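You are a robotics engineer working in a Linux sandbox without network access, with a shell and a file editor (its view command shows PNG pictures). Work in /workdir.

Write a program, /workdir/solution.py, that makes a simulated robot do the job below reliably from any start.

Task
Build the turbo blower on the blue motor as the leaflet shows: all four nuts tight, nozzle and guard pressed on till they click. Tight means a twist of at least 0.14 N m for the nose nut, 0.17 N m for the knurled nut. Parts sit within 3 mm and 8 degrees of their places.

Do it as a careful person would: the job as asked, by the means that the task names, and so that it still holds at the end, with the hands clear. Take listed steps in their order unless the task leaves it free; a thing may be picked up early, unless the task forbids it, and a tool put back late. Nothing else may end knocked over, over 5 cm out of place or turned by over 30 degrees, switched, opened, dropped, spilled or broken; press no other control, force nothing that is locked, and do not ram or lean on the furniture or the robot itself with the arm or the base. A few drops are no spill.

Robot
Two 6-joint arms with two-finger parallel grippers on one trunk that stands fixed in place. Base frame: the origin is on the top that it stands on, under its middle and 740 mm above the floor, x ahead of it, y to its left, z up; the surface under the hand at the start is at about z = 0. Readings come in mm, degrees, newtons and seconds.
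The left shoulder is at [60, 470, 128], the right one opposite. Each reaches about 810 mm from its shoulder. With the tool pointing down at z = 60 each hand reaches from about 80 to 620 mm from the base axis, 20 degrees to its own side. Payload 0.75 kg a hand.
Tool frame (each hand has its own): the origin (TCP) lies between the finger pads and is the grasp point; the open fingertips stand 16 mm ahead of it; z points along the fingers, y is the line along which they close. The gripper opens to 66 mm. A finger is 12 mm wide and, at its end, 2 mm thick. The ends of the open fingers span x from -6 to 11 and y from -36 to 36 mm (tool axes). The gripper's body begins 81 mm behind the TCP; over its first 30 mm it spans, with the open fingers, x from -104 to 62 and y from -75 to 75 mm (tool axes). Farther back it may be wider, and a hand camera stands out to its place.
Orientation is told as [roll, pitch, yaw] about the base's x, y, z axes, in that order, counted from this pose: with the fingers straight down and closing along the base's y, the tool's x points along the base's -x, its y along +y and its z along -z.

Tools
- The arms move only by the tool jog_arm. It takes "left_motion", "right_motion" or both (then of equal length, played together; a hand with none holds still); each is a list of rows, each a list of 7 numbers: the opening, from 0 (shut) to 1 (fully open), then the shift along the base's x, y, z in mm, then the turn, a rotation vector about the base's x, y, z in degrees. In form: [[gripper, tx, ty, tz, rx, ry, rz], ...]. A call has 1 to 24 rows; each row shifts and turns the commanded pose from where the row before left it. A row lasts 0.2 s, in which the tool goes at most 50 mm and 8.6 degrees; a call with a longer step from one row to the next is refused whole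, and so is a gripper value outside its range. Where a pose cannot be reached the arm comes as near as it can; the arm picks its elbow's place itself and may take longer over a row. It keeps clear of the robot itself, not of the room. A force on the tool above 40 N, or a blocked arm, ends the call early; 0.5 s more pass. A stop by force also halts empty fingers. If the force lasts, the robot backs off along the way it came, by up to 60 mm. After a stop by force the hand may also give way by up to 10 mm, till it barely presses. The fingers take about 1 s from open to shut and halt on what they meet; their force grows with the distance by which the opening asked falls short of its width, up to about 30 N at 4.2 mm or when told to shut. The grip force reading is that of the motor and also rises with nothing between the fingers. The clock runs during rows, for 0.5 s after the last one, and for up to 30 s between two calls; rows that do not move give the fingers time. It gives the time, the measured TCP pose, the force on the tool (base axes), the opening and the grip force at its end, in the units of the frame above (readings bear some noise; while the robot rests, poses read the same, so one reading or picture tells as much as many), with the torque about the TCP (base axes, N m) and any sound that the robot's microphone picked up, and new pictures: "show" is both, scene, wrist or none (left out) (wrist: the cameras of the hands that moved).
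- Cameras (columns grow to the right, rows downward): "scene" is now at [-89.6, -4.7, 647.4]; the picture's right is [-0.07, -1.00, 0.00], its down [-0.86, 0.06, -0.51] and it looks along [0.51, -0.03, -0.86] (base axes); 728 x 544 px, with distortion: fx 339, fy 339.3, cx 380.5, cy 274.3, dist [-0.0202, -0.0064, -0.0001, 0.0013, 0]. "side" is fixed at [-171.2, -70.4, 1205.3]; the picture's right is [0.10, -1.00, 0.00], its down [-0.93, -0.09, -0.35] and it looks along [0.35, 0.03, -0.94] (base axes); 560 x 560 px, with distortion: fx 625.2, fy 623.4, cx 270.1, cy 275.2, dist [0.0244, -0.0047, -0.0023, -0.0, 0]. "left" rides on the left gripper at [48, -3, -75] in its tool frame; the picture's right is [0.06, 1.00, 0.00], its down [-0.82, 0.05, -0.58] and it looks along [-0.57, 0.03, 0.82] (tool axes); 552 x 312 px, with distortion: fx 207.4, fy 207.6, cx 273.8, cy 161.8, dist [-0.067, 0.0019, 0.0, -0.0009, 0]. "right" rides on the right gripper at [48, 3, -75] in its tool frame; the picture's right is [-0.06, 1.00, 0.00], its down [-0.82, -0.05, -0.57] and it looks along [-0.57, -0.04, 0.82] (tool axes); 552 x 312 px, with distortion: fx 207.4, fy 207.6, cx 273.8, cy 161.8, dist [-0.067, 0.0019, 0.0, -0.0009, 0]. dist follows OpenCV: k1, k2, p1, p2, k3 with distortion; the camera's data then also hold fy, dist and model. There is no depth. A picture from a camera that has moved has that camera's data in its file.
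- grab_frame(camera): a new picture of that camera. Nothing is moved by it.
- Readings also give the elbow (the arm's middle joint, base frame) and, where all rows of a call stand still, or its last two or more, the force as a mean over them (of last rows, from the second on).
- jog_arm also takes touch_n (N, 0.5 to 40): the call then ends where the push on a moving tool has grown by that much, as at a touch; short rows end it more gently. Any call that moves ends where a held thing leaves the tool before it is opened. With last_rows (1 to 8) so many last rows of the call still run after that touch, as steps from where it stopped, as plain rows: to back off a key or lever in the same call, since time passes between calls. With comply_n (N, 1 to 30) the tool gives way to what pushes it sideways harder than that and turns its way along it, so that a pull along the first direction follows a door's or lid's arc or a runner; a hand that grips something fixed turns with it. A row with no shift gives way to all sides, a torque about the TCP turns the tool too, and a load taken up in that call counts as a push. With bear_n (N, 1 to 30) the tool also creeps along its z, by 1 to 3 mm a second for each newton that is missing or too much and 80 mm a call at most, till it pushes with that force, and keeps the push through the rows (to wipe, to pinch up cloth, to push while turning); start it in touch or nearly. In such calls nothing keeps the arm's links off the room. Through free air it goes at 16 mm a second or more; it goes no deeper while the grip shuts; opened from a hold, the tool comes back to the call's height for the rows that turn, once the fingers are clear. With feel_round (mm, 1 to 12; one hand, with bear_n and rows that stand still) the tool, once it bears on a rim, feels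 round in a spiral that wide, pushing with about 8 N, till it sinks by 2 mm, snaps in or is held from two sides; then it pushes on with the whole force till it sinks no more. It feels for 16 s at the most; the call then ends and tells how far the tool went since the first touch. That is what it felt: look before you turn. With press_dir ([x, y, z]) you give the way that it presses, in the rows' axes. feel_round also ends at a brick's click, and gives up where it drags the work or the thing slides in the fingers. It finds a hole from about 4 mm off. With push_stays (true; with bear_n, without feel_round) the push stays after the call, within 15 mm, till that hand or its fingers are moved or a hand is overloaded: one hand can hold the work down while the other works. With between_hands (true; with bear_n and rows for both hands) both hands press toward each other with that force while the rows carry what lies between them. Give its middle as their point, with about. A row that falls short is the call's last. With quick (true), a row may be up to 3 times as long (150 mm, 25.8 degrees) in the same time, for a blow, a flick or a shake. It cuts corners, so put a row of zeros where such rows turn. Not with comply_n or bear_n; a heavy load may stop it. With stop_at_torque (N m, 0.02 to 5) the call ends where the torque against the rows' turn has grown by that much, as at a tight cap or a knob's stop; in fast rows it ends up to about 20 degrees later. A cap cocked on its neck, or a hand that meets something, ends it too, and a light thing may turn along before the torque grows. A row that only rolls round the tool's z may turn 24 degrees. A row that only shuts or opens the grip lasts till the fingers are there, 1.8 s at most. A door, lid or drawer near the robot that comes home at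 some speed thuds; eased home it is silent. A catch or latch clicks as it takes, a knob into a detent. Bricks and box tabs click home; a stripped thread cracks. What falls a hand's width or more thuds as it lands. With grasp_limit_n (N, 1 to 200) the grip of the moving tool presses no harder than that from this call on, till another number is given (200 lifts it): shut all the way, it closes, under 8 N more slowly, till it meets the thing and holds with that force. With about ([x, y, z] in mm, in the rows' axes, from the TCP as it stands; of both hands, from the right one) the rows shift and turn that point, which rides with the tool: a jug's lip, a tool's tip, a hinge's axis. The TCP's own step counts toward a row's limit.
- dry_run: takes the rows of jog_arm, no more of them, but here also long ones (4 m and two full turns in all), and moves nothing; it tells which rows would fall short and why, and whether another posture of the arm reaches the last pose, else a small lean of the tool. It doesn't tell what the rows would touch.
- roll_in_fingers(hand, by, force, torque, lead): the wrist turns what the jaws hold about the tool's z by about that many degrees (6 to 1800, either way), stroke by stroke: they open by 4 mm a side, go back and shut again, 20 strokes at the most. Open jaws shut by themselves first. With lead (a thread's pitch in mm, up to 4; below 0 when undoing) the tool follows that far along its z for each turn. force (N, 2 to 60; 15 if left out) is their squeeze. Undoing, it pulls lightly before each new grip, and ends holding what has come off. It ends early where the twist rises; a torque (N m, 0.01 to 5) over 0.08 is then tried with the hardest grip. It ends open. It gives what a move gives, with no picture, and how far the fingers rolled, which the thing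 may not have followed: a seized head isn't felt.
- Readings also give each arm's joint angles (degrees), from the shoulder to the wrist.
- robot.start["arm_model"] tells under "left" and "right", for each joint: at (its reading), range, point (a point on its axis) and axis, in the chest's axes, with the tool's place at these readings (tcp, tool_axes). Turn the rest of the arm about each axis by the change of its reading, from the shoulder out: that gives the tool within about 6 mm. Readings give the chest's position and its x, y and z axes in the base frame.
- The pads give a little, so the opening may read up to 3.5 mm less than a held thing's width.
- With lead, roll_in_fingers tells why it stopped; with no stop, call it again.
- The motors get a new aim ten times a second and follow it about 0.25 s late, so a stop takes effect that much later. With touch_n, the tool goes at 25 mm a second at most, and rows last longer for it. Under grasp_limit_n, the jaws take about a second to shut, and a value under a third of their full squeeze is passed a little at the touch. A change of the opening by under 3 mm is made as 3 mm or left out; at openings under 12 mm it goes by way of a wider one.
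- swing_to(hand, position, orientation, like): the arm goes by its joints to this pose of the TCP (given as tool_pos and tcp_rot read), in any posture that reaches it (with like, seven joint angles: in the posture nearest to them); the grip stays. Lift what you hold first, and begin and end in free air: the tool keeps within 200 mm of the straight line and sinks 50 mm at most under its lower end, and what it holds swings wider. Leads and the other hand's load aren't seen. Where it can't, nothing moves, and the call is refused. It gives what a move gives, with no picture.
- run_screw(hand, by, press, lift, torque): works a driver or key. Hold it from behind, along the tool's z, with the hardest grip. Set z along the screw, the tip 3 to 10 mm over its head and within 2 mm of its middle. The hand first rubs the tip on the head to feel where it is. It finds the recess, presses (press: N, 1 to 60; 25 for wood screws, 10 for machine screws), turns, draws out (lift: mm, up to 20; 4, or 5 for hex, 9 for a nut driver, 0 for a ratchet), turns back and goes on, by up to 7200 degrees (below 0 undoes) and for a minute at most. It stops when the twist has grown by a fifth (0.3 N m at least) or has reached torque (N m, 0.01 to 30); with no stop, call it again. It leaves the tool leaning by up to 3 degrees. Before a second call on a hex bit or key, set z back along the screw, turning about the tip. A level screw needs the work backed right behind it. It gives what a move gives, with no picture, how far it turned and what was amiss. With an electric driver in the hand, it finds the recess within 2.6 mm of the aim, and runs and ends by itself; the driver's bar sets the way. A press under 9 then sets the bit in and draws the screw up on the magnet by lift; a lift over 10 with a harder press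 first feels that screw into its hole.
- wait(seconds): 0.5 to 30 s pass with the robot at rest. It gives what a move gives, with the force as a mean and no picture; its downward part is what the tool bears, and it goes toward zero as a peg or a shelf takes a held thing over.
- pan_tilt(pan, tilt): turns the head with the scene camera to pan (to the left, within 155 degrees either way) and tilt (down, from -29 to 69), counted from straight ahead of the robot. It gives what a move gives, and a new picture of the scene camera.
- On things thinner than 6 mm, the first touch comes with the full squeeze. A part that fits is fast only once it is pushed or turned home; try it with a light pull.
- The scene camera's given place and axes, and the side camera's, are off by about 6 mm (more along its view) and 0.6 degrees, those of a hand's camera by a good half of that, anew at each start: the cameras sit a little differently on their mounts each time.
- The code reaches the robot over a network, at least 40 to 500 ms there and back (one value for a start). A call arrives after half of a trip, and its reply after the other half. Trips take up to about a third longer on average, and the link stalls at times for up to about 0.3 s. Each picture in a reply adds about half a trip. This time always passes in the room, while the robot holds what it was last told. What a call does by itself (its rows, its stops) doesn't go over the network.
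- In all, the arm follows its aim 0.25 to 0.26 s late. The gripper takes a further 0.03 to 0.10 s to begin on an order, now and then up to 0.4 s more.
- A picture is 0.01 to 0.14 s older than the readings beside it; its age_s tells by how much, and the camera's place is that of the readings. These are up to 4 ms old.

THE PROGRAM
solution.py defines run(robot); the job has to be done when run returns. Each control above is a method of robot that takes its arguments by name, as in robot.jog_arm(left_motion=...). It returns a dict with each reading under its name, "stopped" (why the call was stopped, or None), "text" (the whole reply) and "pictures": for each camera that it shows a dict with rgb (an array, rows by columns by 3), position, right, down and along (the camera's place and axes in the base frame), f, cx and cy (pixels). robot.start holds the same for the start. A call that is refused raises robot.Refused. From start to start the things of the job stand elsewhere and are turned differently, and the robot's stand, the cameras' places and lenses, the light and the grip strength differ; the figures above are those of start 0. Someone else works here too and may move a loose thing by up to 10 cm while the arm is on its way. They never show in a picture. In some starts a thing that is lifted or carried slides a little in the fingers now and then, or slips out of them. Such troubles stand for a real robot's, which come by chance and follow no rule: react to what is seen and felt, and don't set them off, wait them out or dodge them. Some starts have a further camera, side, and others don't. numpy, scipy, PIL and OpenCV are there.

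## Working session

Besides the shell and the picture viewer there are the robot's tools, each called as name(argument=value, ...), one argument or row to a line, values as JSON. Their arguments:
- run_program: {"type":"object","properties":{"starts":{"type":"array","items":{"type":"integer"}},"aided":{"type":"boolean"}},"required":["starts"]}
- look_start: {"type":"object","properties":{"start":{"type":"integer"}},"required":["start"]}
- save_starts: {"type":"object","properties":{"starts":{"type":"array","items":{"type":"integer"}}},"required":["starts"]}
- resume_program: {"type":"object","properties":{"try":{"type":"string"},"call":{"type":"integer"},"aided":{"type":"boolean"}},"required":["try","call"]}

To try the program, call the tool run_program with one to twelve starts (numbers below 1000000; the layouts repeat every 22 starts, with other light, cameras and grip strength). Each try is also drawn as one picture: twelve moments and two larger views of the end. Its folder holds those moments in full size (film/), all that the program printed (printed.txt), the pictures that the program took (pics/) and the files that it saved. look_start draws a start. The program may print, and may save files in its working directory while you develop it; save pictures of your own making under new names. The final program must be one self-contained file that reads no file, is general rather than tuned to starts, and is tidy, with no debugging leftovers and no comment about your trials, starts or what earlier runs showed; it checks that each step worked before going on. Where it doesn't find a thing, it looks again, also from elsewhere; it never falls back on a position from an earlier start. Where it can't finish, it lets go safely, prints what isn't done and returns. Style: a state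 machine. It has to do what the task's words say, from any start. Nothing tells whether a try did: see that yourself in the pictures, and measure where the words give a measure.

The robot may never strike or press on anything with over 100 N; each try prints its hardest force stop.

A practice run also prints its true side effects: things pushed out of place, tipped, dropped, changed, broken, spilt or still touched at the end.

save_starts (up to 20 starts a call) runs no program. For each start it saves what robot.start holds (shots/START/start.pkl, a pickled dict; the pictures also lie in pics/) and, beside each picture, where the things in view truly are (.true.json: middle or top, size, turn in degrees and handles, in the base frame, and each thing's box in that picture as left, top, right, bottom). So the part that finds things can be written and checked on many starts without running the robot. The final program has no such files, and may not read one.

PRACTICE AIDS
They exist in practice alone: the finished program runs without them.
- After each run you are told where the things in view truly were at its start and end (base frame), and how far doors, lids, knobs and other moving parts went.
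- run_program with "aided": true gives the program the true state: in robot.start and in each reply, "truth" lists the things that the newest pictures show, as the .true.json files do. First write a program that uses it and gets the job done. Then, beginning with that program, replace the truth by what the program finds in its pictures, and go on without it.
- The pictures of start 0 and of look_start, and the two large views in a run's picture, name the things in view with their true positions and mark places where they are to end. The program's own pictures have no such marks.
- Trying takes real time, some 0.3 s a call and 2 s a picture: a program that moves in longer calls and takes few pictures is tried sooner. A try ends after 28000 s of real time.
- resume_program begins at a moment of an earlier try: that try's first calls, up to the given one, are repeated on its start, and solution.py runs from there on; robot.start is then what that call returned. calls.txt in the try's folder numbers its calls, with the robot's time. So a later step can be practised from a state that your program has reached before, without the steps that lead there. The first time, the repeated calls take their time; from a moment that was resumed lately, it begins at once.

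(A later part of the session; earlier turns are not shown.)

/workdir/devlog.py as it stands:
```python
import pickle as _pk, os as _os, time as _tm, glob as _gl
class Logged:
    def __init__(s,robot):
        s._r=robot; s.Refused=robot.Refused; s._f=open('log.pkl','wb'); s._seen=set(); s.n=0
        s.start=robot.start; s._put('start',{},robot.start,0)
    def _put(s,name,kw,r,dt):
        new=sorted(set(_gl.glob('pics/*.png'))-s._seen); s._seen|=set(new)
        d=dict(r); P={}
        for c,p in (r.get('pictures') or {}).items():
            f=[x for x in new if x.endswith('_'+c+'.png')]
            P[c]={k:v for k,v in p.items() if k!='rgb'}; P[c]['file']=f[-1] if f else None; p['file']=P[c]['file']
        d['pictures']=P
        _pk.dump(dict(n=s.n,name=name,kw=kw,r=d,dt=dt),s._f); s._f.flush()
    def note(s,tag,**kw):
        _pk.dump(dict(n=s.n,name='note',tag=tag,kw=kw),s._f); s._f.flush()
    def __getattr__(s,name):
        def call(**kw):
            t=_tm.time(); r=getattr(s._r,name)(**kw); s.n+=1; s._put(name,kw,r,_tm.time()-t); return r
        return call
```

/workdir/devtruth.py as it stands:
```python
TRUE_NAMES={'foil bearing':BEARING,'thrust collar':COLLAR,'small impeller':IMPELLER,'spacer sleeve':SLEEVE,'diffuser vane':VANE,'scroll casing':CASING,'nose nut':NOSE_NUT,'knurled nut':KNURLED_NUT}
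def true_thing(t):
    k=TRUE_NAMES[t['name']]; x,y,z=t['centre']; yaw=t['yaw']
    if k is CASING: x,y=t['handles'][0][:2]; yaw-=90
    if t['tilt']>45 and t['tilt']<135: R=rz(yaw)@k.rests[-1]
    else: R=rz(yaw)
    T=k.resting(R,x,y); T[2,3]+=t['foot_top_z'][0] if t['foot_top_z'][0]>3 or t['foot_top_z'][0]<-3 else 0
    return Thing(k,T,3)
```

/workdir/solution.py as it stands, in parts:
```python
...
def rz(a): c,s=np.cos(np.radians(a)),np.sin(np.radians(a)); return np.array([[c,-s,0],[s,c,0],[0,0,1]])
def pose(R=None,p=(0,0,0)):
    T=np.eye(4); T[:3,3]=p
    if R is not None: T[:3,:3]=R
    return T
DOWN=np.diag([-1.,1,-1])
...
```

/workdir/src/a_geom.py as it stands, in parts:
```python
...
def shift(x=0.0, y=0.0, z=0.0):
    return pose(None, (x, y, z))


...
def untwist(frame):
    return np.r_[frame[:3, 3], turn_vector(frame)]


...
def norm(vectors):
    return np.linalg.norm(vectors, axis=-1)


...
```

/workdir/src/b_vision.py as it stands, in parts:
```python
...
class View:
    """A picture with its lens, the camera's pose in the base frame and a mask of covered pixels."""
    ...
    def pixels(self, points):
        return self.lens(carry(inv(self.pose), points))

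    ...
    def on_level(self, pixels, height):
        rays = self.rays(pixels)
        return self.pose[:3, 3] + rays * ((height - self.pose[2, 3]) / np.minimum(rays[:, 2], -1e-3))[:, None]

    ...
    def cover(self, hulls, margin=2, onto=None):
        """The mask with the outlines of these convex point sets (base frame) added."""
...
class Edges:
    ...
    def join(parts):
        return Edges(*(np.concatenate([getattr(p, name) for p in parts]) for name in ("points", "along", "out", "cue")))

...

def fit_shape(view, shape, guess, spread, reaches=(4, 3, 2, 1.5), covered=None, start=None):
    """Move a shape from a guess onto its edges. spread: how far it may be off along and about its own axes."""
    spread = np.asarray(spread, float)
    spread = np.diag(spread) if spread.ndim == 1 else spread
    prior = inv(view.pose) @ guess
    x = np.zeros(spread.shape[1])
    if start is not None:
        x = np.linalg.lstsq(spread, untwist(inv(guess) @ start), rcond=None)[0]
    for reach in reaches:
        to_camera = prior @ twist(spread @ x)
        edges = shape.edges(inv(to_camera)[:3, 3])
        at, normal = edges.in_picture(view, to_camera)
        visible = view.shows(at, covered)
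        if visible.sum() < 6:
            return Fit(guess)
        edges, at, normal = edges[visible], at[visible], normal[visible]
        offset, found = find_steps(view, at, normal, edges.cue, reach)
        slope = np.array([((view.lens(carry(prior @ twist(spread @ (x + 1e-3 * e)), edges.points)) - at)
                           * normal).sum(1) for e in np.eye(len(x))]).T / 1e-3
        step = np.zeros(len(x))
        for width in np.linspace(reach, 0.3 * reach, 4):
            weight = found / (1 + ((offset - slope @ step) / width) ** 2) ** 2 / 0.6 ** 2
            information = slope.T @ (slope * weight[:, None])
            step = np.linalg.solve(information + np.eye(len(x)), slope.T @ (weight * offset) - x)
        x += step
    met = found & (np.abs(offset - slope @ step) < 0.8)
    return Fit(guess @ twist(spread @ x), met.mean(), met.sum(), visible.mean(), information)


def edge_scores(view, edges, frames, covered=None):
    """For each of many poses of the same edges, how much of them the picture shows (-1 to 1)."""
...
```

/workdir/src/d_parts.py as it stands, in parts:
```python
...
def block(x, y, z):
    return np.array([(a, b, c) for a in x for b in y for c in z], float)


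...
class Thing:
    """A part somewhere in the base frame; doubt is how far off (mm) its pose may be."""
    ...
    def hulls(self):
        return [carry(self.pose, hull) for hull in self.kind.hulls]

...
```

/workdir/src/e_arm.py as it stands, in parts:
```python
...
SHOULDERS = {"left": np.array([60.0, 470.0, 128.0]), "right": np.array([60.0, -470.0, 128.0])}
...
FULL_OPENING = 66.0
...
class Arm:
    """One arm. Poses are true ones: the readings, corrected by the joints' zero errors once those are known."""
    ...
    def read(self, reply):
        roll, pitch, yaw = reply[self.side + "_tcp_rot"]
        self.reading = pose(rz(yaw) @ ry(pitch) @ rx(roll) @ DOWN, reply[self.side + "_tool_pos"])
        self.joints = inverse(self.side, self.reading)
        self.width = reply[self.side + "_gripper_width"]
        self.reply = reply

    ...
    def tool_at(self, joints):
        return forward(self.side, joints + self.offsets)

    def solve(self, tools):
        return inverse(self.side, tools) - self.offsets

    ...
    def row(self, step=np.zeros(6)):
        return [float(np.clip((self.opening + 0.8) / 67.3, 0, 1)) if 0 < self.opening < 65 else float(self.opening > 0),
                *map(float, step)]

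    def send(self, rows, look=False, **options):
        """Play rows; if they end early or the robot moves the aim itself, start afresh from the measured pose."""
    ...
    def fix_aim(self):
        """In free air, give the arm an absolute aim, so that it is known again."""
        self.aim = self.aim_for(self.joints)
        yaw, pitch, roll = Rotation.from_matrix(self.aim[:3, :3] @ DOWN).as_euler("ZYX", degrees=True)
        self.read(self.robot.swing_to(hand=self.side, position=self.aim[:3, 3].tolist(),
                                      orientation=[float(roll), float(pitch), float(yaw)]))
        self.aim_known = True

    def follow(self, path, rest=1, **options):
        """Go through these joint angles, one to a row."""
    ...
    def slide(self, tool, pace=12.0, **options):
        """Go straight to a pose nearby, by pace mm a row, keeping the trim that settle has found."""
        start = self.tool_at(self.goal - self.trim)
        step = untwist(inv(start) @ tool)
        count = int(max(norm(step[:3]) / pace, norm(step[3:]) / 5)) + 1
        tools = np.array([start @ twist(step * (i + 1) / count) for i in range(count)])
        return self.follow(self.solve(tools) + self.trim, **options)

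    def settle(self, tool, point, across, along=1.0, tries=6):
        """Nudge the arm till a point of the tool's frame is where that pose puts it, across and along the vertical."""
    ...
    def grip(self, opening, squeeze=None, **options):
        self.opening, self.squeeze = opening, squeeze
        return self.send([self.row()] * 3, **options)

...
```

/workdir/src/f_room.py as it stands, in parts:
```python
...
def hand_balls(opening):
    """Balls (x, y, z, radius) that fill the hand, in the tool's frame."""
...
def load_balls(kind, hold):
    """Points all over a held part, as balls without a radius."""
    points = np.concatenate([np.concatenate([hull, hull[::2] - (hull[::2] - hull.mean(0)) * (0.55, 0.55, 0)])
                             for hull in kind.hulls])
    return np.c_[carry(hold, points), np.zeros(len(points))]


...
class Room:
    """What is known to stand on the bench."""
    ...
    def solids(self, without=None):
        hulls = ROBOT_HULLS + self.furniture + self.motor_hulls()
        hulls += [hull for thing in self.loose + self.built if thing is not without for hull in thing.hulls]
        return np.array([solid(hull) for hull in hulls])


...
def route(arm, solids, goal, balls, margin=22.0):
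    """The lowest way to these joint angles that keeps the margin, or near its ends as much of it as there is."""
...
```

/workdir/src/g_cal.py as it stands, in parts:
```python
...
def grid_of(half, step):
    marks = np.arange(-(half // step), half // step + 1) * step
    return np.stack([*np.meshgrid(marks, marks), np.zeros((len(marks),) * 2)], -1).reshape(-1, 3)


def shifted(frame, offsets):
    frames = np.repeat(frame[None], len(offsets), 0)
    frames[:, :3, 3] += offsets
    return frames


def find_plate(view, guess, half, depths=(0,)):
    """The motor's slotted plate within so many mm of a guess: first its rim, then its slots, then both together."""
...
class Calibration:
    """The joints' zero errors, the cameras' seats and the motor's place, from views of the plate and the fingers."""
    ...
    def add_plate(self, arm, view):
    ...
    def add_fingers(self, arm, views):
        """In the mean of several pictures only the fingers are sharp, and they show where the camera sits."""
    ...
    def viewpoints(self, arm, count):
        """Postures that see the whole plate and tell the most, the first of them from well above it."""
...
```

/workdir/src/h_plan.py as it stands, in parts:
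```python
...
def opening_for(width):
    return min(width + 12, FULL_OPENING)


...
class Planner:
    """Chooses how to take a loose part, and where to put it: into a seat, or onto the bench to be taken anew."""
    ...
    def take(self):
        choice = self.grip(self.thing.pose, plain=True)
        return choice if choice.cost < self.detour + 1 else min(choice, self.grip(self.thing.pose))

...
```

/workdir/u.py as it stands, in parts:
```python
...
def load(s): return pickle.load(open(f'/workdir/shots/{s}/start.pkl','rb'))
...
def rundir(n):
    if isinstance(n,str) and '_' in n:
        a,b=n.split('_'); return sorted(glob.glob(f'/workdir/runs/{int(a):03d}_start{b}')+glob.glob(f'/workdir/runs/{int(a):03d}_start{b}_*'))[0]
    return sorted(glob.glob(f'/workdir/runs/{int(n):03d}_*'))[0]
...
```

```bash
cd /workdir && python - <<'E'
s=open('src/e_arm.py').read()
s=s.replace('''        self.read(self.robot.swing_to(hand=self.side, position=self.aim[:3, 3].tolist(),
                                      orientation=[float(roll), float(pitch), float(yaw)]))''','''        self.read(self.robot.swing_to(hand=self.side, position=self.aim[:3, 3].tolist(),
                                      orientation=[float(roll), float(pitch), float(yaw)],
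                                      like=list(self.reply[self.side + "_joint angles"])))''')
open('src/e_arm.py','w').write(s)
s=open('src/b_vision.py').read()
s=s.replace('''def fit_shape(view''','''def spread_about(axes, frame, deviations):
    """Deviations along and about some axes (a pose), as a spread for a shape that has this pose."""
    relative = inv(frame) @ axes
    rotation, lever = relative[:3, :3], np.radians(np.cross(relative[:3, 3], relative[:3, :3].T).T)
    return np.block([[rotation, lever], [0 * rotation, rotation]]) * deviations


def fit_shape(view''')
open('src/b_vision.py','w').write(s)
E
cat > src/k_look.py <<'E'
# ---------------------------------------------------------------- a close look at one part

def sharpen(view, kind, frame, doubt, covered=None):
    """Fit a part that rests on the bench, within so many mm of a guess."""
    turning = not kind.round or frame[2, 2] < 0.9
    middle = shift(*carry(frame, kind.middle))
    starts = []
    for yaw in (-12, -6, 0, 6, 12) if turning else (0,):
        turned = middle @ pose(rz(yaw)) @ inv(middle) @ frame
        edges = kind.shape.edges(carry(inv(turned), view.pose[:3, 3]))
        frames = shifted(turned, grid_of(doubt, 1.5))
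        scores = edge_scores(view, edges[::len(edges.points) // 70 + 1], frames, covered)
        starts.append((scores.max(), frames[scores.argmax()]))
    start = max(starts, key=lambda entry: entry[0])[1]
    spread = spread_about(shift(*carry(start, kind.middle)), start, (2, 2, 0.4, 0.2, 0.2, 6 if turning else 0.01))
    return fit_shape(view, kind.shape, start, spread, (4, 3, 2, 1.5, 1.5), covered)


def in_hand(view, kind, hold):
    """Fit a part that the fingers hold; they hide nothing of what lies between them."""
    guess = view.tool @ hold
    between = view.cover([carry(guess, kind.hulls[0])], 3, onto=0 * view.covered)
    spread = spread_about(view.tool @ shift(3, 0, 14), guess, (2, 0.6, 1.5, 1.2, 4, 3))
    return fit_shape(view, kind.shape, guess, spread, (6, 5, 4, 3, 2, 1.5, 1.5), view.covered & ~between)
E
cat > src/m_build.py <<'E'
# ---------------------------------------------------------------- the job

class State(enum.Enum):
    SURVEY, CALIBRATE, NEXT, SEARCH, APPROACH, GRASP, CARRY, SET_DOWN, INSERT, TIGHTEN, PRESS, RELEASE, FINISH, DONE = range(14)


PARKED = {side: pose(DOWN, (290, shoulder[1], 290)) for side, shoulder in SHOULDERS.items()}


class Builder:
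    """The state machine; each state is the method of its name and returns the next state."""

    def __init__(self, robot):
        self.robot = robot
        self.arms = [Arm(robot, side) for side in SHOULDERS]
        self.room = Room()
        self.room.start = robot.start
        self.state = State.SURVEY
        self.steps, self.filled = list(STEPS), []
        self.arm = self.thing = self.choice = self.hold = None
        self.width = 0.0

    def run(self):
        while self.state is not State.DONE:
            self.state = getattr(self, self.state.name.lower())()

    @property
    def step(self):
        return self.steps[0]

    def planner(self, thing):
        seats = [seat for seat in self.step.seats if not any(np.allclose(seat, taken) for kind, taken in self.filled
                                                              if kind is thing.kind)]
        return Planner(self.arms, self.room, self.step, seats, thing)

    def go(self, arm, tool, opening=None, margin=22.0, look=False):
        """Bring a hand to a pose through free air, the other one out of its way first."""
        for other in self.arms:
            if other is not arm and abs(other.tool[1, 3]) < 400 and tool is not PARKED[arm.side]:
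                self.go(other, PARKED[other.side], FULL_OPENING)
        if not arm.aim_known:
            arm.fix_aim()
        holding = self.hold is not None and arm is self.arm
        balls = hand_balls(max(arm.width, opening or 0))
        if holding:
            balls = np.concatenate([balls, load_balls(self.thing.kind, self.hold)])
        path = route(arm, self.room.solids(without=self.thing if holding else None), arm.solve(tool), balls, margin)
        arm.trim, arm.opening = np.zeros(6), arm.opening if opening is None else opening
        return arm.follow(path, rest=2, look=look)

    def calibrate(self):
        calibration = Calibration(self.arms, self.room)
        for arm in self.arms:
            calibration.add_plate(arm, arm.view(self.robot.start))
            views = []
            for tool in calibration.viewpoints(arm, 10):
                views.append(self.go(arm, tool, margin=40, look=True))
                calibration.add_plate(arm, views[-1])
            calibration.add_fingers(arm, views)
        self.calibration = calibration
        return State.NEXT

    def next(self):
        if not self.steps:
            return State.FINISH
        things = [thing for thing in self.room.loose if thing.kind is self.step.kind]
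        if not things:
            return State.SEARCH
        self.thing = min(things, key=lambda thing: self.planner(thing).take().cost)
        return State.APPROACH

    def approach(self):
        thing = self.thing
        choice = self.choice = self.planner(thing).take()
        self.arm = choice.arm
        view = self.go(self.arm, choice.tool @ shift(z=-BACK_OFF), opening_for(choice.width), look=True)
        fit = sharpen(view, thing.kind, choice.part, thing.doubt)
        moved = untwist(inv(choice.part) @ fit.pose)
        thing.pose, thing.doubt = fit.pose, 3
        if norm(moved[:3]) > 6 or norm(moved[3:]) > 8:
            return State.APPROACH
        choice.tool, choice.part = fit.pose @ inv(choice.part) @ choice.tool, fit.pose
        return State.GRASP

    def grasp(self):
        arm, choice, kind = self.arm, self.choice, self.thing.kind
        tips = np.array([3, 0, 14.0])
        near = choice.tool @ shift(z=-(kind.height - kind.tips + 6))
        arm.slide(near)
        arm.settle(near, tips, 1.2, 2.5)
        arm.slide(choice.tool, 6)
        arm.settle(choice.tool, tips, 1.0, 1.0)
        arm.grip(0, 12 if kind.radius < 20 else 30)
        hold = inv(arm.tool) @ choice.part
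        hold[1, 3] -= carry(hold, (kind.tips + 2) * UP)[1]
        lifted = shift(z=5) @ arm.tool_at(arm.goal - arm.trim)
        arm.slide(lifted, 3, rest=0)
        view = arm.slide(lifted @ shift(z=5 - BACK_OFF), look=True)
        fit = in_hand(view, kind, hold)
        self.hold, self.width = inv(view.tool) @ fit.pose, choice.width
        return State.CARRY

    def carry(self):
        arm = self.arm
        choice = self.choice = self.planner(self.thing).put(arm, self.hold, self.width)
        rise = 25 if choice.seat is None else self.step.entry + 12
        view = self.go(arm, shift(z=rise) @ choice.tool, look=True)
        self.hold = inv(view.tool) @ in_hand(view, self.thing.kind, self.hold).pose
        choice.tool = choice.part @ inv(self.hold)
        return State.SET_DOWN if choice.seat is None else State.INSERT

    def set_down(self):
        arm, choice = self.arm, self.choice
        foot = self.hold[:3, 3]
        arm.slide(shift(z=4) @ choice.tool, 8)
        arm.settle(shift(z=4) @ choice.tool, foot, 2.0, 1.0)
        arm.slide(shift(z=-1.5) @ choice.tool, 2)
        arm.grip(opening_for(self.width))
        self.thing.pose = shift(*(carry(arm.tool, foot) - choice.part[:3, 3]) * (1, 1, 0)) @ choice.part
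        self.thing.moves += 1
        self.hold = None
        arm.slide(arm.tool @ shift(z=-BACK_OFF))
        return State.APPROACH

    def height(self):
        """How far the held part is above its seat."""
        return (self.arm.tool @ self.hold)[2, 3] - self.choice.part[2, 3]

    def insert(self):
        arm, step = self.arm, self.step
        above = lambda height: shift(z=height) @ self.choice.tool
        foot = self.hold[:3, 3]
        arm.slide(above(step.entry + 3), 5)
        arm.settle(above(step.entry + 3), foot, 0.4, 1.0)
        arm.slide(above(step.entry - 7), 2)
        if self.height() > step.entry - 2.5:
            arm.send([arm.row()] * 3, bear_n=4, feel_round=3, press_dir=[0, 0, -1])
        if step.twist_needed:
            return State.TIGHTEN
        if self.height() > step.lowest + 1:
            arm.slide(above(step.lowest - 3), 5)
        return State.PRESS if step.clicks else State.RELEASE

    def release(self):
        arm, step = self.arm, self.step
        arm.grip(min(self.width + 8, FULL_OPENING))
        self.hold = None
        arm.slide(shift(z=step.entry + 20) @ self.choice.tool, 8, look=True)
        self.thing.pose = self.choice.part
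        self.room.loose.remove(self.thing)
        self.room.built.append(self.thing)
        self.filled.append((step.kind, self.choice.seat))
        self.steps.pop(0)
        return State.NEXT

    def finish(self):
        for arm in self.arms:
            self.go(arm, PARKED[arm.side], FULL_OPENING)
        return State.DONE
E
cat > devtail.py <<'E'
import pickle, traceback, io, os, time
np.set_printoptions(precision=2,suppress=True,linewidth=200)
_G=globals()
def _named():
    d={}
    for k,v in list(_G.items()):
        if isinstance(v,type) and v.__module__==_G.get('__name__') or isinstance(v,Kind): d[id(v)]=('g',k)
    for i,s in enumerate(STEPS): d.setdefault(id(s),('s',i))
    for s in State: d[id(s)]=('e',s.name)
    return d
class _P(pickle.Pickler):
    def persistent_id(s,o):
        if o is s.robot: return ('r',0)
        if o is s.start: return ('start',0)
        if isinstance(o,View): return ('none',0)
        return s.names.get(id(o))
class _U(pickle.Unpickler):
    def persistent_load(s,p):
        return {'g':lambda:_G[p[1]],'s':lambda:STEPS[p[1]],'e':lambda:State[p[1]],'r':lambda:s.robot,'start':lambda:s.robot.start,'none':lambda:None}[p[0]]()
def dump_state(b,f):
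    for a in b.arms: a.reply={k:v for k,v in a.reply.items() if k!='pictures'}
    with open(f,'wb') as h: p=_P(h); p.robot=b.robot; p.start=b.room.start if hasattr(b.room,'start') else b.robot.start; p.names=_named(); p.dump({k:v for k,v in b.__dict__.items() if not callable(v) or k=='robot'})
def load_state(b,f):
    with open(f,'rb') as h: u=_U(h); u.robot=b.robot; b.__dict__.update(u.load())
LOG=None
_view_init=View.__init__
def _vi(s,p): _view_init(s,p); s.pic={k:v for k,v in p.items() if k!='rgb'}
View.__init__=_vi
def _logged_fit(name):
    f=_G[name]
    def g(view,kind,*a,**k):
        r=f(view,kind,*a,**k)
        if LOG: LOG.note('fit',fn=name,kind=kind.name,pic=view.pic,cam=view.pose,tool=getattr(view,'tool',None),pose=r.pose,share=r.share,count=r.count,args=[x for x in a if np.size(x)<100],covered=np.packbits(view.covered))
        print('   %s %s share %.2f n %d'%(name,kind.name,r.share,r.count),untwist(inv(a[0])@(inv(view.tool)@r.pose if name=='in_hand' else r.pose)))
        return r
    _G[name]=g
for _n in ('sharpen','in_hand'): _logged_fit(_n)
_send=Arm.send
def _s(arm,rows,look=False,**o):
    try: return _send(arm,rows,look,**o)
    finally:
        b=BUILDER; extra=''
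        if b.hold is not None and b.arm is arm and b.choice is not None and b.state.name not in('GRASP',): extra='rel %s'%untwist(inv(b.choice.part)@arm.tool@b.hold)
        elif b.state.name=='GRASP': extra='rel %s'%untwist(inv(b.choice.tool)@arm.tool)
        r=arm.reply; t=r['text']; snd=[l for l in t.split('\n') if any(w in l.lower() for w in('sound','heard','felt','feel','click'))]
        print('     #%d %s rows %d w %.1f gf %.0f F %s %s %s %s'%(LOG.n,arm.side[0],len(rows),arm.width,r[arm.side+'_grip_force'],np.round(r[arm.side+'_contact_force']),extra,o or '',r['stopped'] or ''),*snd)
Arm.send=_s
def run(robot):
    global LOG,BUILDER
    import sys
    out=sys.stdout; sys.stdout=open('trace.txt','w',buffering=1)
    LOG=robot=Logged(robot); b=BUILDER=Dev.__new__(Dev)
    if CFG.get('ckpt'):
        b.robot=robot; load_state(b,CFG['ckpt']); robot.n=CFG['call']
        for a in b.arms: a.read(robot.start)
    else: b.__init__(robot)
    try:
        while b.state is not State.DONE:
            dump_state(b,'ck_%04d_%s.pkl'%(robot.n,b.state.name)); t=time.process_time()
            print('#%d %s %s left %d'%(robot.n,b.state.name,b.step.kind.name if b.steps else '',len(b.steps)))
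            if b.stop(): break
            b.state=b.one() if hasattr(b,'one') else getattr(b,b.state.name.lower())()
    except Exception:
        traceback.print_exc(file=sys.stdout); traceback.print_exc(limit=-2,file=out)
    sys.stdout=out; print('end',b.state.name,'left',len(b.steps),'calls',robot.n)
E
cat > devexp.py <<'E'
class Dev(Builder):
    def stop(s): return len(s.steps)<=CFG.get('until',-1) or s.state.name in CFG.get('stop','')
    def survey(s):
        v=View(s.robot.start['pictures']['scene']); f=find_plate(v,shift(310,0,PLATE_HEIGHT),170); p=v.on_level(v.pixels(f.pose[:3,3]),PLATE_HEIGHT)[0]
        s.room.motor=shift(*p); s.room.furniture=[block((495,650),(-50,420),(0,290)),block((355,405),(p[1]+160,p[1]+410),(0,10))]
        seen={}
        for t in s.robot.start['truth']: seen[t['name'],tuple(t['centre'])]=t
        s.room.loose=[true_thing(t) for t in seen.values()]+[Thing(NOZZLE,shift(256,-451,0),15),Thing(GUARD,shift(515,-434,0),15)]
        for t in s.room.loose: t.doubt=max(t.doubt,8)
        return State.CALIBRATE
E
cat > build.py <<'E'
import sys,glob,json,os
# usage: build.py final | build.py [k=v ...]
src='\n\n'.join(open(f).read().strip('\n')+'\n' for f in sorted(glob.glob('/workdir/src/*.py')))
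if sys.argv[1:]==['final']: open('/workdir/solution.py','w').write(src); sys.exit()
cfg={}
for a in sys.argv[1:]:
    k,v=a.split('=',1); cfg[k]=int(v) if v.lstrip('-').isdigit() else v
if 'from' in cfg:
    from u import rundir
    n,call=cfg['from'].split(':'); d=rundir(n); f=sorted(glob.glob(d+'/ck_%04d_*.pkl'%int(call)),key=os.path.getmtime)[0 if cfg.get('first',1) else -1]; cfg['ckpt']=f; cfg['call']=int(call); print(f)
parts=[src]+[open('/workdir/'+f).read() for f in('devlog.py','devtruth.py')]+['CFG=%r\n'%cfg,open('/workdir/'+cfg.get('exp','devexp')+'.py').read(),open('/workdir/devtail.py').read()]
open('/workdir/solution.py','w').write('\n'.join(parts)); compile('\n'.join(parts),'solution.py','exec')
E
python build.py until=15
```

```text
(no output)
```

run_program(
  starts=[0],
  aided=true,
)

```text
start 0: the program ran to its end; ended at 245 s after 94 calls; force stops 0; side effects: none; picture: runs/011_start0/film.png
truly, at the start (base frame, mm): foil bearing middle [425.0, 78.0, 11.0], turned -8.0 degrees; thrust collar middle [321.0, 387.0, 8.0], turned 58.0 degrees; small impeller middle [230.0, 233.0, 23.0], turned 158.0 degrees; spacer sleeve middle [196.0, -67.0, 8.0], turned -18.0 degrees; diffuser vane middle [303.0, 62.0, 12.0], turned 120.0 degrees; diffuser vane middle [298.0, 180.0, 12.0], turned 89.0 degrees; diffuser vane middle [221.0, 117.0, 12.0], turned 32.0 degrees; diffuser vane middle [358.0, 457.0, 12.0], turned 52.0 degrees; diffuser vane middle [317.0, 266.0, 12.0], turned 115.0 degrees; diffuser vane middle [288.0, 119.0, 12.0], turned 63.0 degrees; diffuser vane middle [429.0, 279.0, 12.0], turned -137.0 degrees; scroll casing middle [380.0, -275.0, 35.0], turned 177.0 degrees; nose nut middle [131.0, 197.0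, 10.0], turned -84.0 degrees; knurled nut middle [223.0, -298.0, 9.0], turned -41.0 degrees; knurled nut middle [262.0, -202.0, 9.0], turned -178.0 degrees; knurled nut middle [108.0, -344.0, 9.0], turned 106.0 degrees
truly, at the end (base frame, mm): foil bearing middle [320.0, -50.0, 59.0], turned 0.0 degrees; thrust collar middle [320.0, -50.0, 78.0], turned -121.0 degrees; small impeller middle [230.0, 233.0, 23.0], turned 158.0 degrees; spacer sleeve middle [196.0, -67.0, 8.0], turned -18.0 degrees; diffuser vane middle [303.0, 62.0, 12.0], turned 120.0 degrees; diffuser vane middle [298.0, 180.0, 12.0], turned 89.0 degrees; diffuser vane middle [298.0, -3.0, 88.0], turned 176.0 degrees; diffuser vane middle [358.0, 457.0, 12.0], turned 52.0 degrees; diffuser vane middle [317.0, 266.0, 12.0], turned 115.0 degrees; diffuser vane middle [288.0, 119.0, 12.0], turned 63.0 degrees; diffuser vane middle [429.0, 279.0, 12.0], turned -137.0 degrees; scroll casing middle [380.0, -275.0, 35.0], turned 177.0 degrees; nose nut middle [131.0, 197.0, 10.0], turned -84.0 degrees; knurled nut middle [223.0, -298.0, 9.0], turned -41.0 degrees; knurled nut middle [262.0, -202.0, 9.0], turned -178.0 degrees; knurled nut middle [108.0, -344.0, 9.0], turned 106.0 degrees
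end NEXT left 15 calls 94
```

```bash
cd /workdir && cat runs/011_start0/trace.txt
```

```text
#0 SURVEY foil bearing left 18
#0 CALIBRATE foil bearing left 18
     #2 r rows 16 w 66.1 gf 0 F [9. 2. 8.]   
     #4 l rows 16 w 66.1 gf 0 F [ -5.  17. -10.]   
     #5 l rows 12 w 66.1 gf 0 F [-0. -3.  6.]   
     #6 l rows 16 w 66.1 gf 0 F [ 17. -21.   6.]   
     #7 l rows 21 w 66.1 gf 0 F [  5. -23.   4.]   
     #8 l rows 20 w 66.1 gf 0 F [ 3. 25. -3.]   
     #9 l rows 14 w 66.1 gf 0 F [-0. -8. -4.]   
     #10 l rows 22 w 66.1 gf 0 F [ 0. -1.  6.]   
     #11 l rows 16 w 66.1 gf 0 F [ 0. -2.  6.]   
     #13 l rows 30 w 66.1 gf 0 F [-2.  1.  4.]   
     #16 l rows 57 w 66.1 gf 0 F [-0.  0.  6.]   
     #18 l rows 37 w 66.1 gf 0 F [ 5.  0. -3.]   
     #19 r rows 20 w 66.1 gf 0 F [-12. -19. -18.]   
     #20 r rows 11 w 66.1 gf 0 F [2. 1. 6.]   
     #21 r rows 14 w 66.1 gf 0 F [ 1. -2.  4.]   
     #23 r rows 28 w 66.1 gf 0 F [ -4. -11.  -4.]   
     #24 r rows 13 w 66.1 gf 0 F [10. 28.  7.]   
     #25 r rows 21 w 66.1 gf 0 F [ 1. 28.  1.]   
     #26 r rows 16 w 66.1 gf 0 F [0. 1. 5.]   
     #27 r rows 10 w 66.1 gf 0 F [ 4. 12. -1.]   
     #28 r rows 22 w 66.1 gf 0 F [0. 1. 6.]   
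     #29 r rows 11 w 66.1 gf 0 F [0. 2. 4.]   
#29 NEXT foil bearing left 18
#29 APPROACH foil bearing left 18
     #30 r rows 19 w 66.1 gf 0 F [11.  2.  6.]   
     #31 l rows 18 w 38.1 gf 0 F [1. 0. 5.]   
   sharpen foil bearing share 0.71 n 90 [-2.17  2.22 -0.44 -0.   -0.01 -0.  ]
#31 GRASP foil bearing left 18
     #32 l rows 5 w 38.1 gf 0 F [-9. 11.  2.] rel [  2.73  -0.77 -12.12  -0.16   0.79   0.13]  
     #33 l rows 2 w 38.1 gf 0 F [-11.  11.   1.] rel [ -2.71  -0.73 -14.58  -0.06   0.38   0.32]  
     #34 l rows 2 w 38.1 gf 0 F [ 11. -14.  -3.] rel [ -0.15   0.61 -14.34  -0.07   0.39   0.04]  
     #35 l rows 4 w 38.1 gf 0 F [-8.  9.  4.] rel [-0.65  1.71 -2.05 -0.17  0.08  0.02]  
     #36 l rows 2 w 38.1 gf 0 F [ 2. -1.  5.] rel [-1.77  0.1  -1.06 -0.21 -0.21 -0.08]  
     #37 l rows 2 w 38.1 gf 0 F [ 6. -5.  2.] rel [ 2.5  -1.47  1.59  0.08  0.2  -0.35]  
     #38 l rows 2 w 38.1 gf 0 F [-11.  11.   1.] rel [ 0.92 -0.39 -0.18 -0.12  0.29 -0.07]  
     #39 l rows 2 w 38.1 gf 0 F [-11.  11.   1.] rel [-0.13  0.02  0.73 -0.12  0.29 -0.07]  
     #40 l rows 3 w 25.5 gf 11 F [-6.  4.  2.] rel [-2.04  0.81  0.58  0.01  0.08  0.21]  
     #41 l rows 2 w 25.5 gf 10 F [ 2. -0. -9.] rel [-0.22  0.58 -1.13  0.11  0.8  -0.23]  
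     #42 l rows 6 w 25.5 gf 10 F [ 11. -11.  -5.] rel [ -0.19   0.68 -52.76  -0.07   0.18  -0.03]  
   in_hand foil bearing share 0.81 n 103 [ 1.84 -1.71 -1.38 -1.46 -1.6  -0.15]
#42 CARRY foil bearing left 18
     #43 l rows 12 w 25.5 gf 10 F [-6. 16. -6.] rel [ -1.4    0.21 127.85   0.16   0.2    0.14]  
   in_hand foil bearing share 0.64 n 81 [-0.09  0.29 -0.31  3.29  3.16 -0.09]
#43 INSERT foil bearing left 18
     #44 l rows 3 w 25.5 gf 10 F [ 10. -25.   5.] rel [ -1.54  -0.18 116.37   0.49   0.5   -0.  ]  
     #45 l rows 2 w 25.5 gf 10 F [-7. 15. -7.] rel [  0.02   0.66 120.56   0.53   0.17  -0.09]  
     #46 l rows 2 w 25.5 gf 11 F [-8. 20. -7.] rel [  0.71   0.25 119.96   0.53   0.17  -0.09]  
     #47 l rows 2 w 25.5 gf 10 F [-8. 20. -8.] rel [  0.17  -0.57 120.65   0.46   0.1    0.01]  
     #48 l rows 2 w 25.5 gf 10 F [ 11. -24.   5.] rel [ -0.07  -0.29 116.26   0.6    0.09   0.17]  
     #49 l rows 2 w 25.5 gf 10 F [ 1. -0. -8.] rel [ -0.8    0.43 120.66   0.61   0.23   0.22]  
     #50 l rows 2 w 25.5 gf 11 F [-6. 13. -4.] rel [  0.41  -0.69 122.73   0.25   0.03  -0.03]  
     #51 l rows 7 w 25.5 gf 10 F [  7. -18.   5.] rel [  0.6   -0.87 110.56   0.34   0.22   0.16]  
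     #52 l rows 20 w 25.5 gf 10 F [ 0. -1.  5.] rel [ 2.41 -1.55 17.95  0.31  0.02  0.39]  
#52 RELEASE foil bearing left 18
     #53 l rows 3 w 34.6 gf 0 F [0. 0. 4.] rel [ 2.8  -1.27 17.46  0.44 -0.12  0.37]  
     #54 l rows 16 w 34.6 gf 0 F [-7. 14. -4.]   
#54 NEXT thrust collar left 17
#54 APPROACH thrust collar left 17
     #55 l rows 16 w 34.6 gf 0 F [12. -6. -2.]   
   sharpen thrust collar share 0.80 n 119 [-0.42  4.8   0.73  0.01 -0.01  0.  ]
#55 GRASP thrust collar left 17
     #56 l rows 5 w 34.6 gf 0 F [ 0. -2.  7.] rel [-1.09 -1.57 -9.36  0.24 -0.06 -0.03]  
     #57 l rows 2 w 34.6 gf 0 F [ 1. -2. -9.] rel [  1.6    1.29 -15.5    0.03   0.11   0.07]  
     #58 l rows 2 w 34.6 gf 0 F [1. 0. 6.] rel [ -0.65  -0.18 -11.41   0.04   0.04  -0.04]  
     #59 l rows 4 w 34.3 gf 0 F [-1. -2. 10.] rel [-0.5  -1.35  0.67 -0.01  0.07  0.14]  
     #60 l rows 2 w 34.6 gf 0 F [-10.   3.   0.] rel [0.1  0.   0.84 0.36 0.16 0.34]  
     #61 l rows 3 w 21.0 gf 11 F [-6.  3.  2.] rel [0.43 0.59 0.9  0.29 0.26 0.14]  
     #62 l rows 2 w 21.0 gf 11 F [  1.  -2. -10.] rel [ 1.77  0.01 -6.07  0.02  0.03  0.05]  
     #63 l rows 6 w 21.0 gf 11 F [ 3. -0. -9.] rel [  1.42   0.3  -56.96   0.04  -0.17  -0.24]  
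   in_hand thrust collar share 0.84 n 122 [ 0.21 -0.14  0.49 -1.99 -0.75  1.64]
#63 CARRY thrust collar left 17
     #65 l rows 32 w 21.0 gf 11 F [-12.  25.  -9.] rel [  0.49  -0.12 104.29  -0.34   0.17  -0.25]  
   in_hand thrust collar share 0.73 n 105 [-0.23 -0.02 -0.53  0.18  1.51 -0.7 ]
#65 INSERT thrust collar left 17
     #66 l rows 3 w 21.0 gf 11 F [ 15. -30.   6.] rel [ 0.41 -1.36 92.28 -0.41  0.43 -0.08]  
     #67 l rows 2 w 21.0 gf 12 F [-13.  24. -10.] rel [ -0.36   0.25 101.16  -0.18  -0.     0.21]  
     #68 l rows 2 w 21.0 gf 11 F [ 12. -24.   5.] rel [ 0.38  0.93 96.36 -0.22  0.08  0.22]  
     #69 l rows 2 w 21.0 gf 11 F [  9. -16.   1.] rel [ 0.39  0.82 96.67 -0.18 -0.01  0.22]  
     #70 l rows 2 w 21.0 gf 11 F [ 17. -30.   7.] rel [-0.31 -0.21 95.58 -0.4   0.22  0.19]  
     #71 l rows 2 w 21.0 gf 11 F [-12.  25. -10.] rel [  0.42  -1.05 102.56  -0.3    0.05   0.28]  
     #72 l rows 2 w 21.0 gf 11 F [ 14. -29.   7.] rel [ 0.22  0.28 94.2  -0.58  0.11 -0.36]  
     #73 l rows 6 w 21.0 gf 11 F [ 12. -23.   4.] rel [-0.64 -0.33 82.34 -0.77  0.23 -0.25]  
     #74 l rows 19 w 21.0 gf 12 F [ 5. -8. 17.] rel [ 0.27  0.54  8.05 -0.04 -0.43  0.11]  
#74 RELEASE thrust collar left 17
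     #75 l rows 3 w 29.7 gf 0 F [ 5. -5. 12.] rel [-1.86  4.09  8.4   0.62 -0.44  0.26]  
     #76 l rows 16 w 30.1 gf 0 F [-11.  24. -11.]   
#76 NEXT diffuser vane left 16
#76 APPROACH diffuser vane left 16
     #77 l rows 14 w 18.2 gf 0 F [ 1. -2.  5.]   
   sharpen diffuser vane share 0.99 n 69 [-1.42  2.5  -0.05  0.04 -0.02 -0.5 ]
#77 GRASP diffuser vane left 16
     #78 l rows 5 w 18.2 gf 0 F [ 2. -1.  5.] rel [  0.49  -0.36 -14.81  -0.61  -0.06   0.02]  
     #79 l rows 4 w 18.2 gf 0 F [ 0. -1.  5.] rel [ 0.33  0.52  0.97 -0.61 -0.08 -0.01]  
     #80 l rows 3 w 6.3 gf 24 F [-1.  4.  6.] rel [ 0.88  1.09  2.6  -0.5  -0.17  0.68]  
     #81 l rows 2 w 6.3 gf 23 F [  1.  -0. -10.] rel [ 1.29  0.53 -4.85 -0.51  0.05  0.6 ]  
     #82 l rows 6 w 6.3 gf 23 F [ 1. -2. -8.] rel [  1.23   1.33 -54.55  -0.31   0.     0.78]  
   in_hand diffuser vane share 0.90 n 63 [-0.8  -0.09 -0.15 -0.16 -1.15  1.22]
#82 CARRY diffuser vane left 16
     #84 l rows 38 w 6.6 gf 10 F [ 11. -24.   2.] rel [-0.94  0.63 12.74 -0.22  0.12 -0.02]  
   in_hand diffuser vane share 0.80 n 56 [ 0.51 -0.34 -0.1   0.24 -1.65  2.47]
#84 INSERT diffuser vane left 16
     #85 l rows 3 w 6.6 gf 10 F [ 11. -23.   1.] rel [ 0.01 -0.12  4.29 -0.12 -0.15 -0.29]  
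     #86 l rows 2 w 6.6 gf 10 F [ 1.  1. -8.] rel [ 0.28 -0.33  8.51 -0.32 -0.23 -0.29]  
     #87 l rows 2 w 6.6 gf 10 F [ 1. -1.  0.] rel [-0.9   1.2   8.86  0.11  0.13 -0.31]  
     #88 l rows 2 w 6.6 gf 10 F [ 11. -22.   2.] rel [ 0.14 -0.6   4.98 -0.1   0.05 -0.29]  
     #89 l rows 2 w 6.6 gf 10 F [ 0.  1. -4.] rel [ 0.26 -0.79  5.39 -0.1   0.05 -0.29]  
     #90 l rows 2 w 6.6 gf 10 F [-5. 13. -1.] rel [-0.03  0.02  9.27  0.01  0.14 -0.3 ]  
     #91 l rows 2 w 6.6 gf 11 F [1. 0. 5.] rel [-0.1   0.92  7.47  0.01  0.14 -0.3 ]  
     #92 l rows 6 w 6.6 gf 10 F [ 1. -1.  5.] rel [-0.79 -0.1  -2.52 -0.19  0.17 -0.17]  
#92 RELEASE diffuser vane left 16
     #93 l rows 3 w 14.3 gf 0 F [-2.  5.  2.] rel [-0.61  0.06 -4.2  -0.31 -0.02 -0.16]  
     #94 l rows 5 w 14.3 gf 0 F [ 0. -1. -7.]   
#94 NEXT diffuser vane left 15
```

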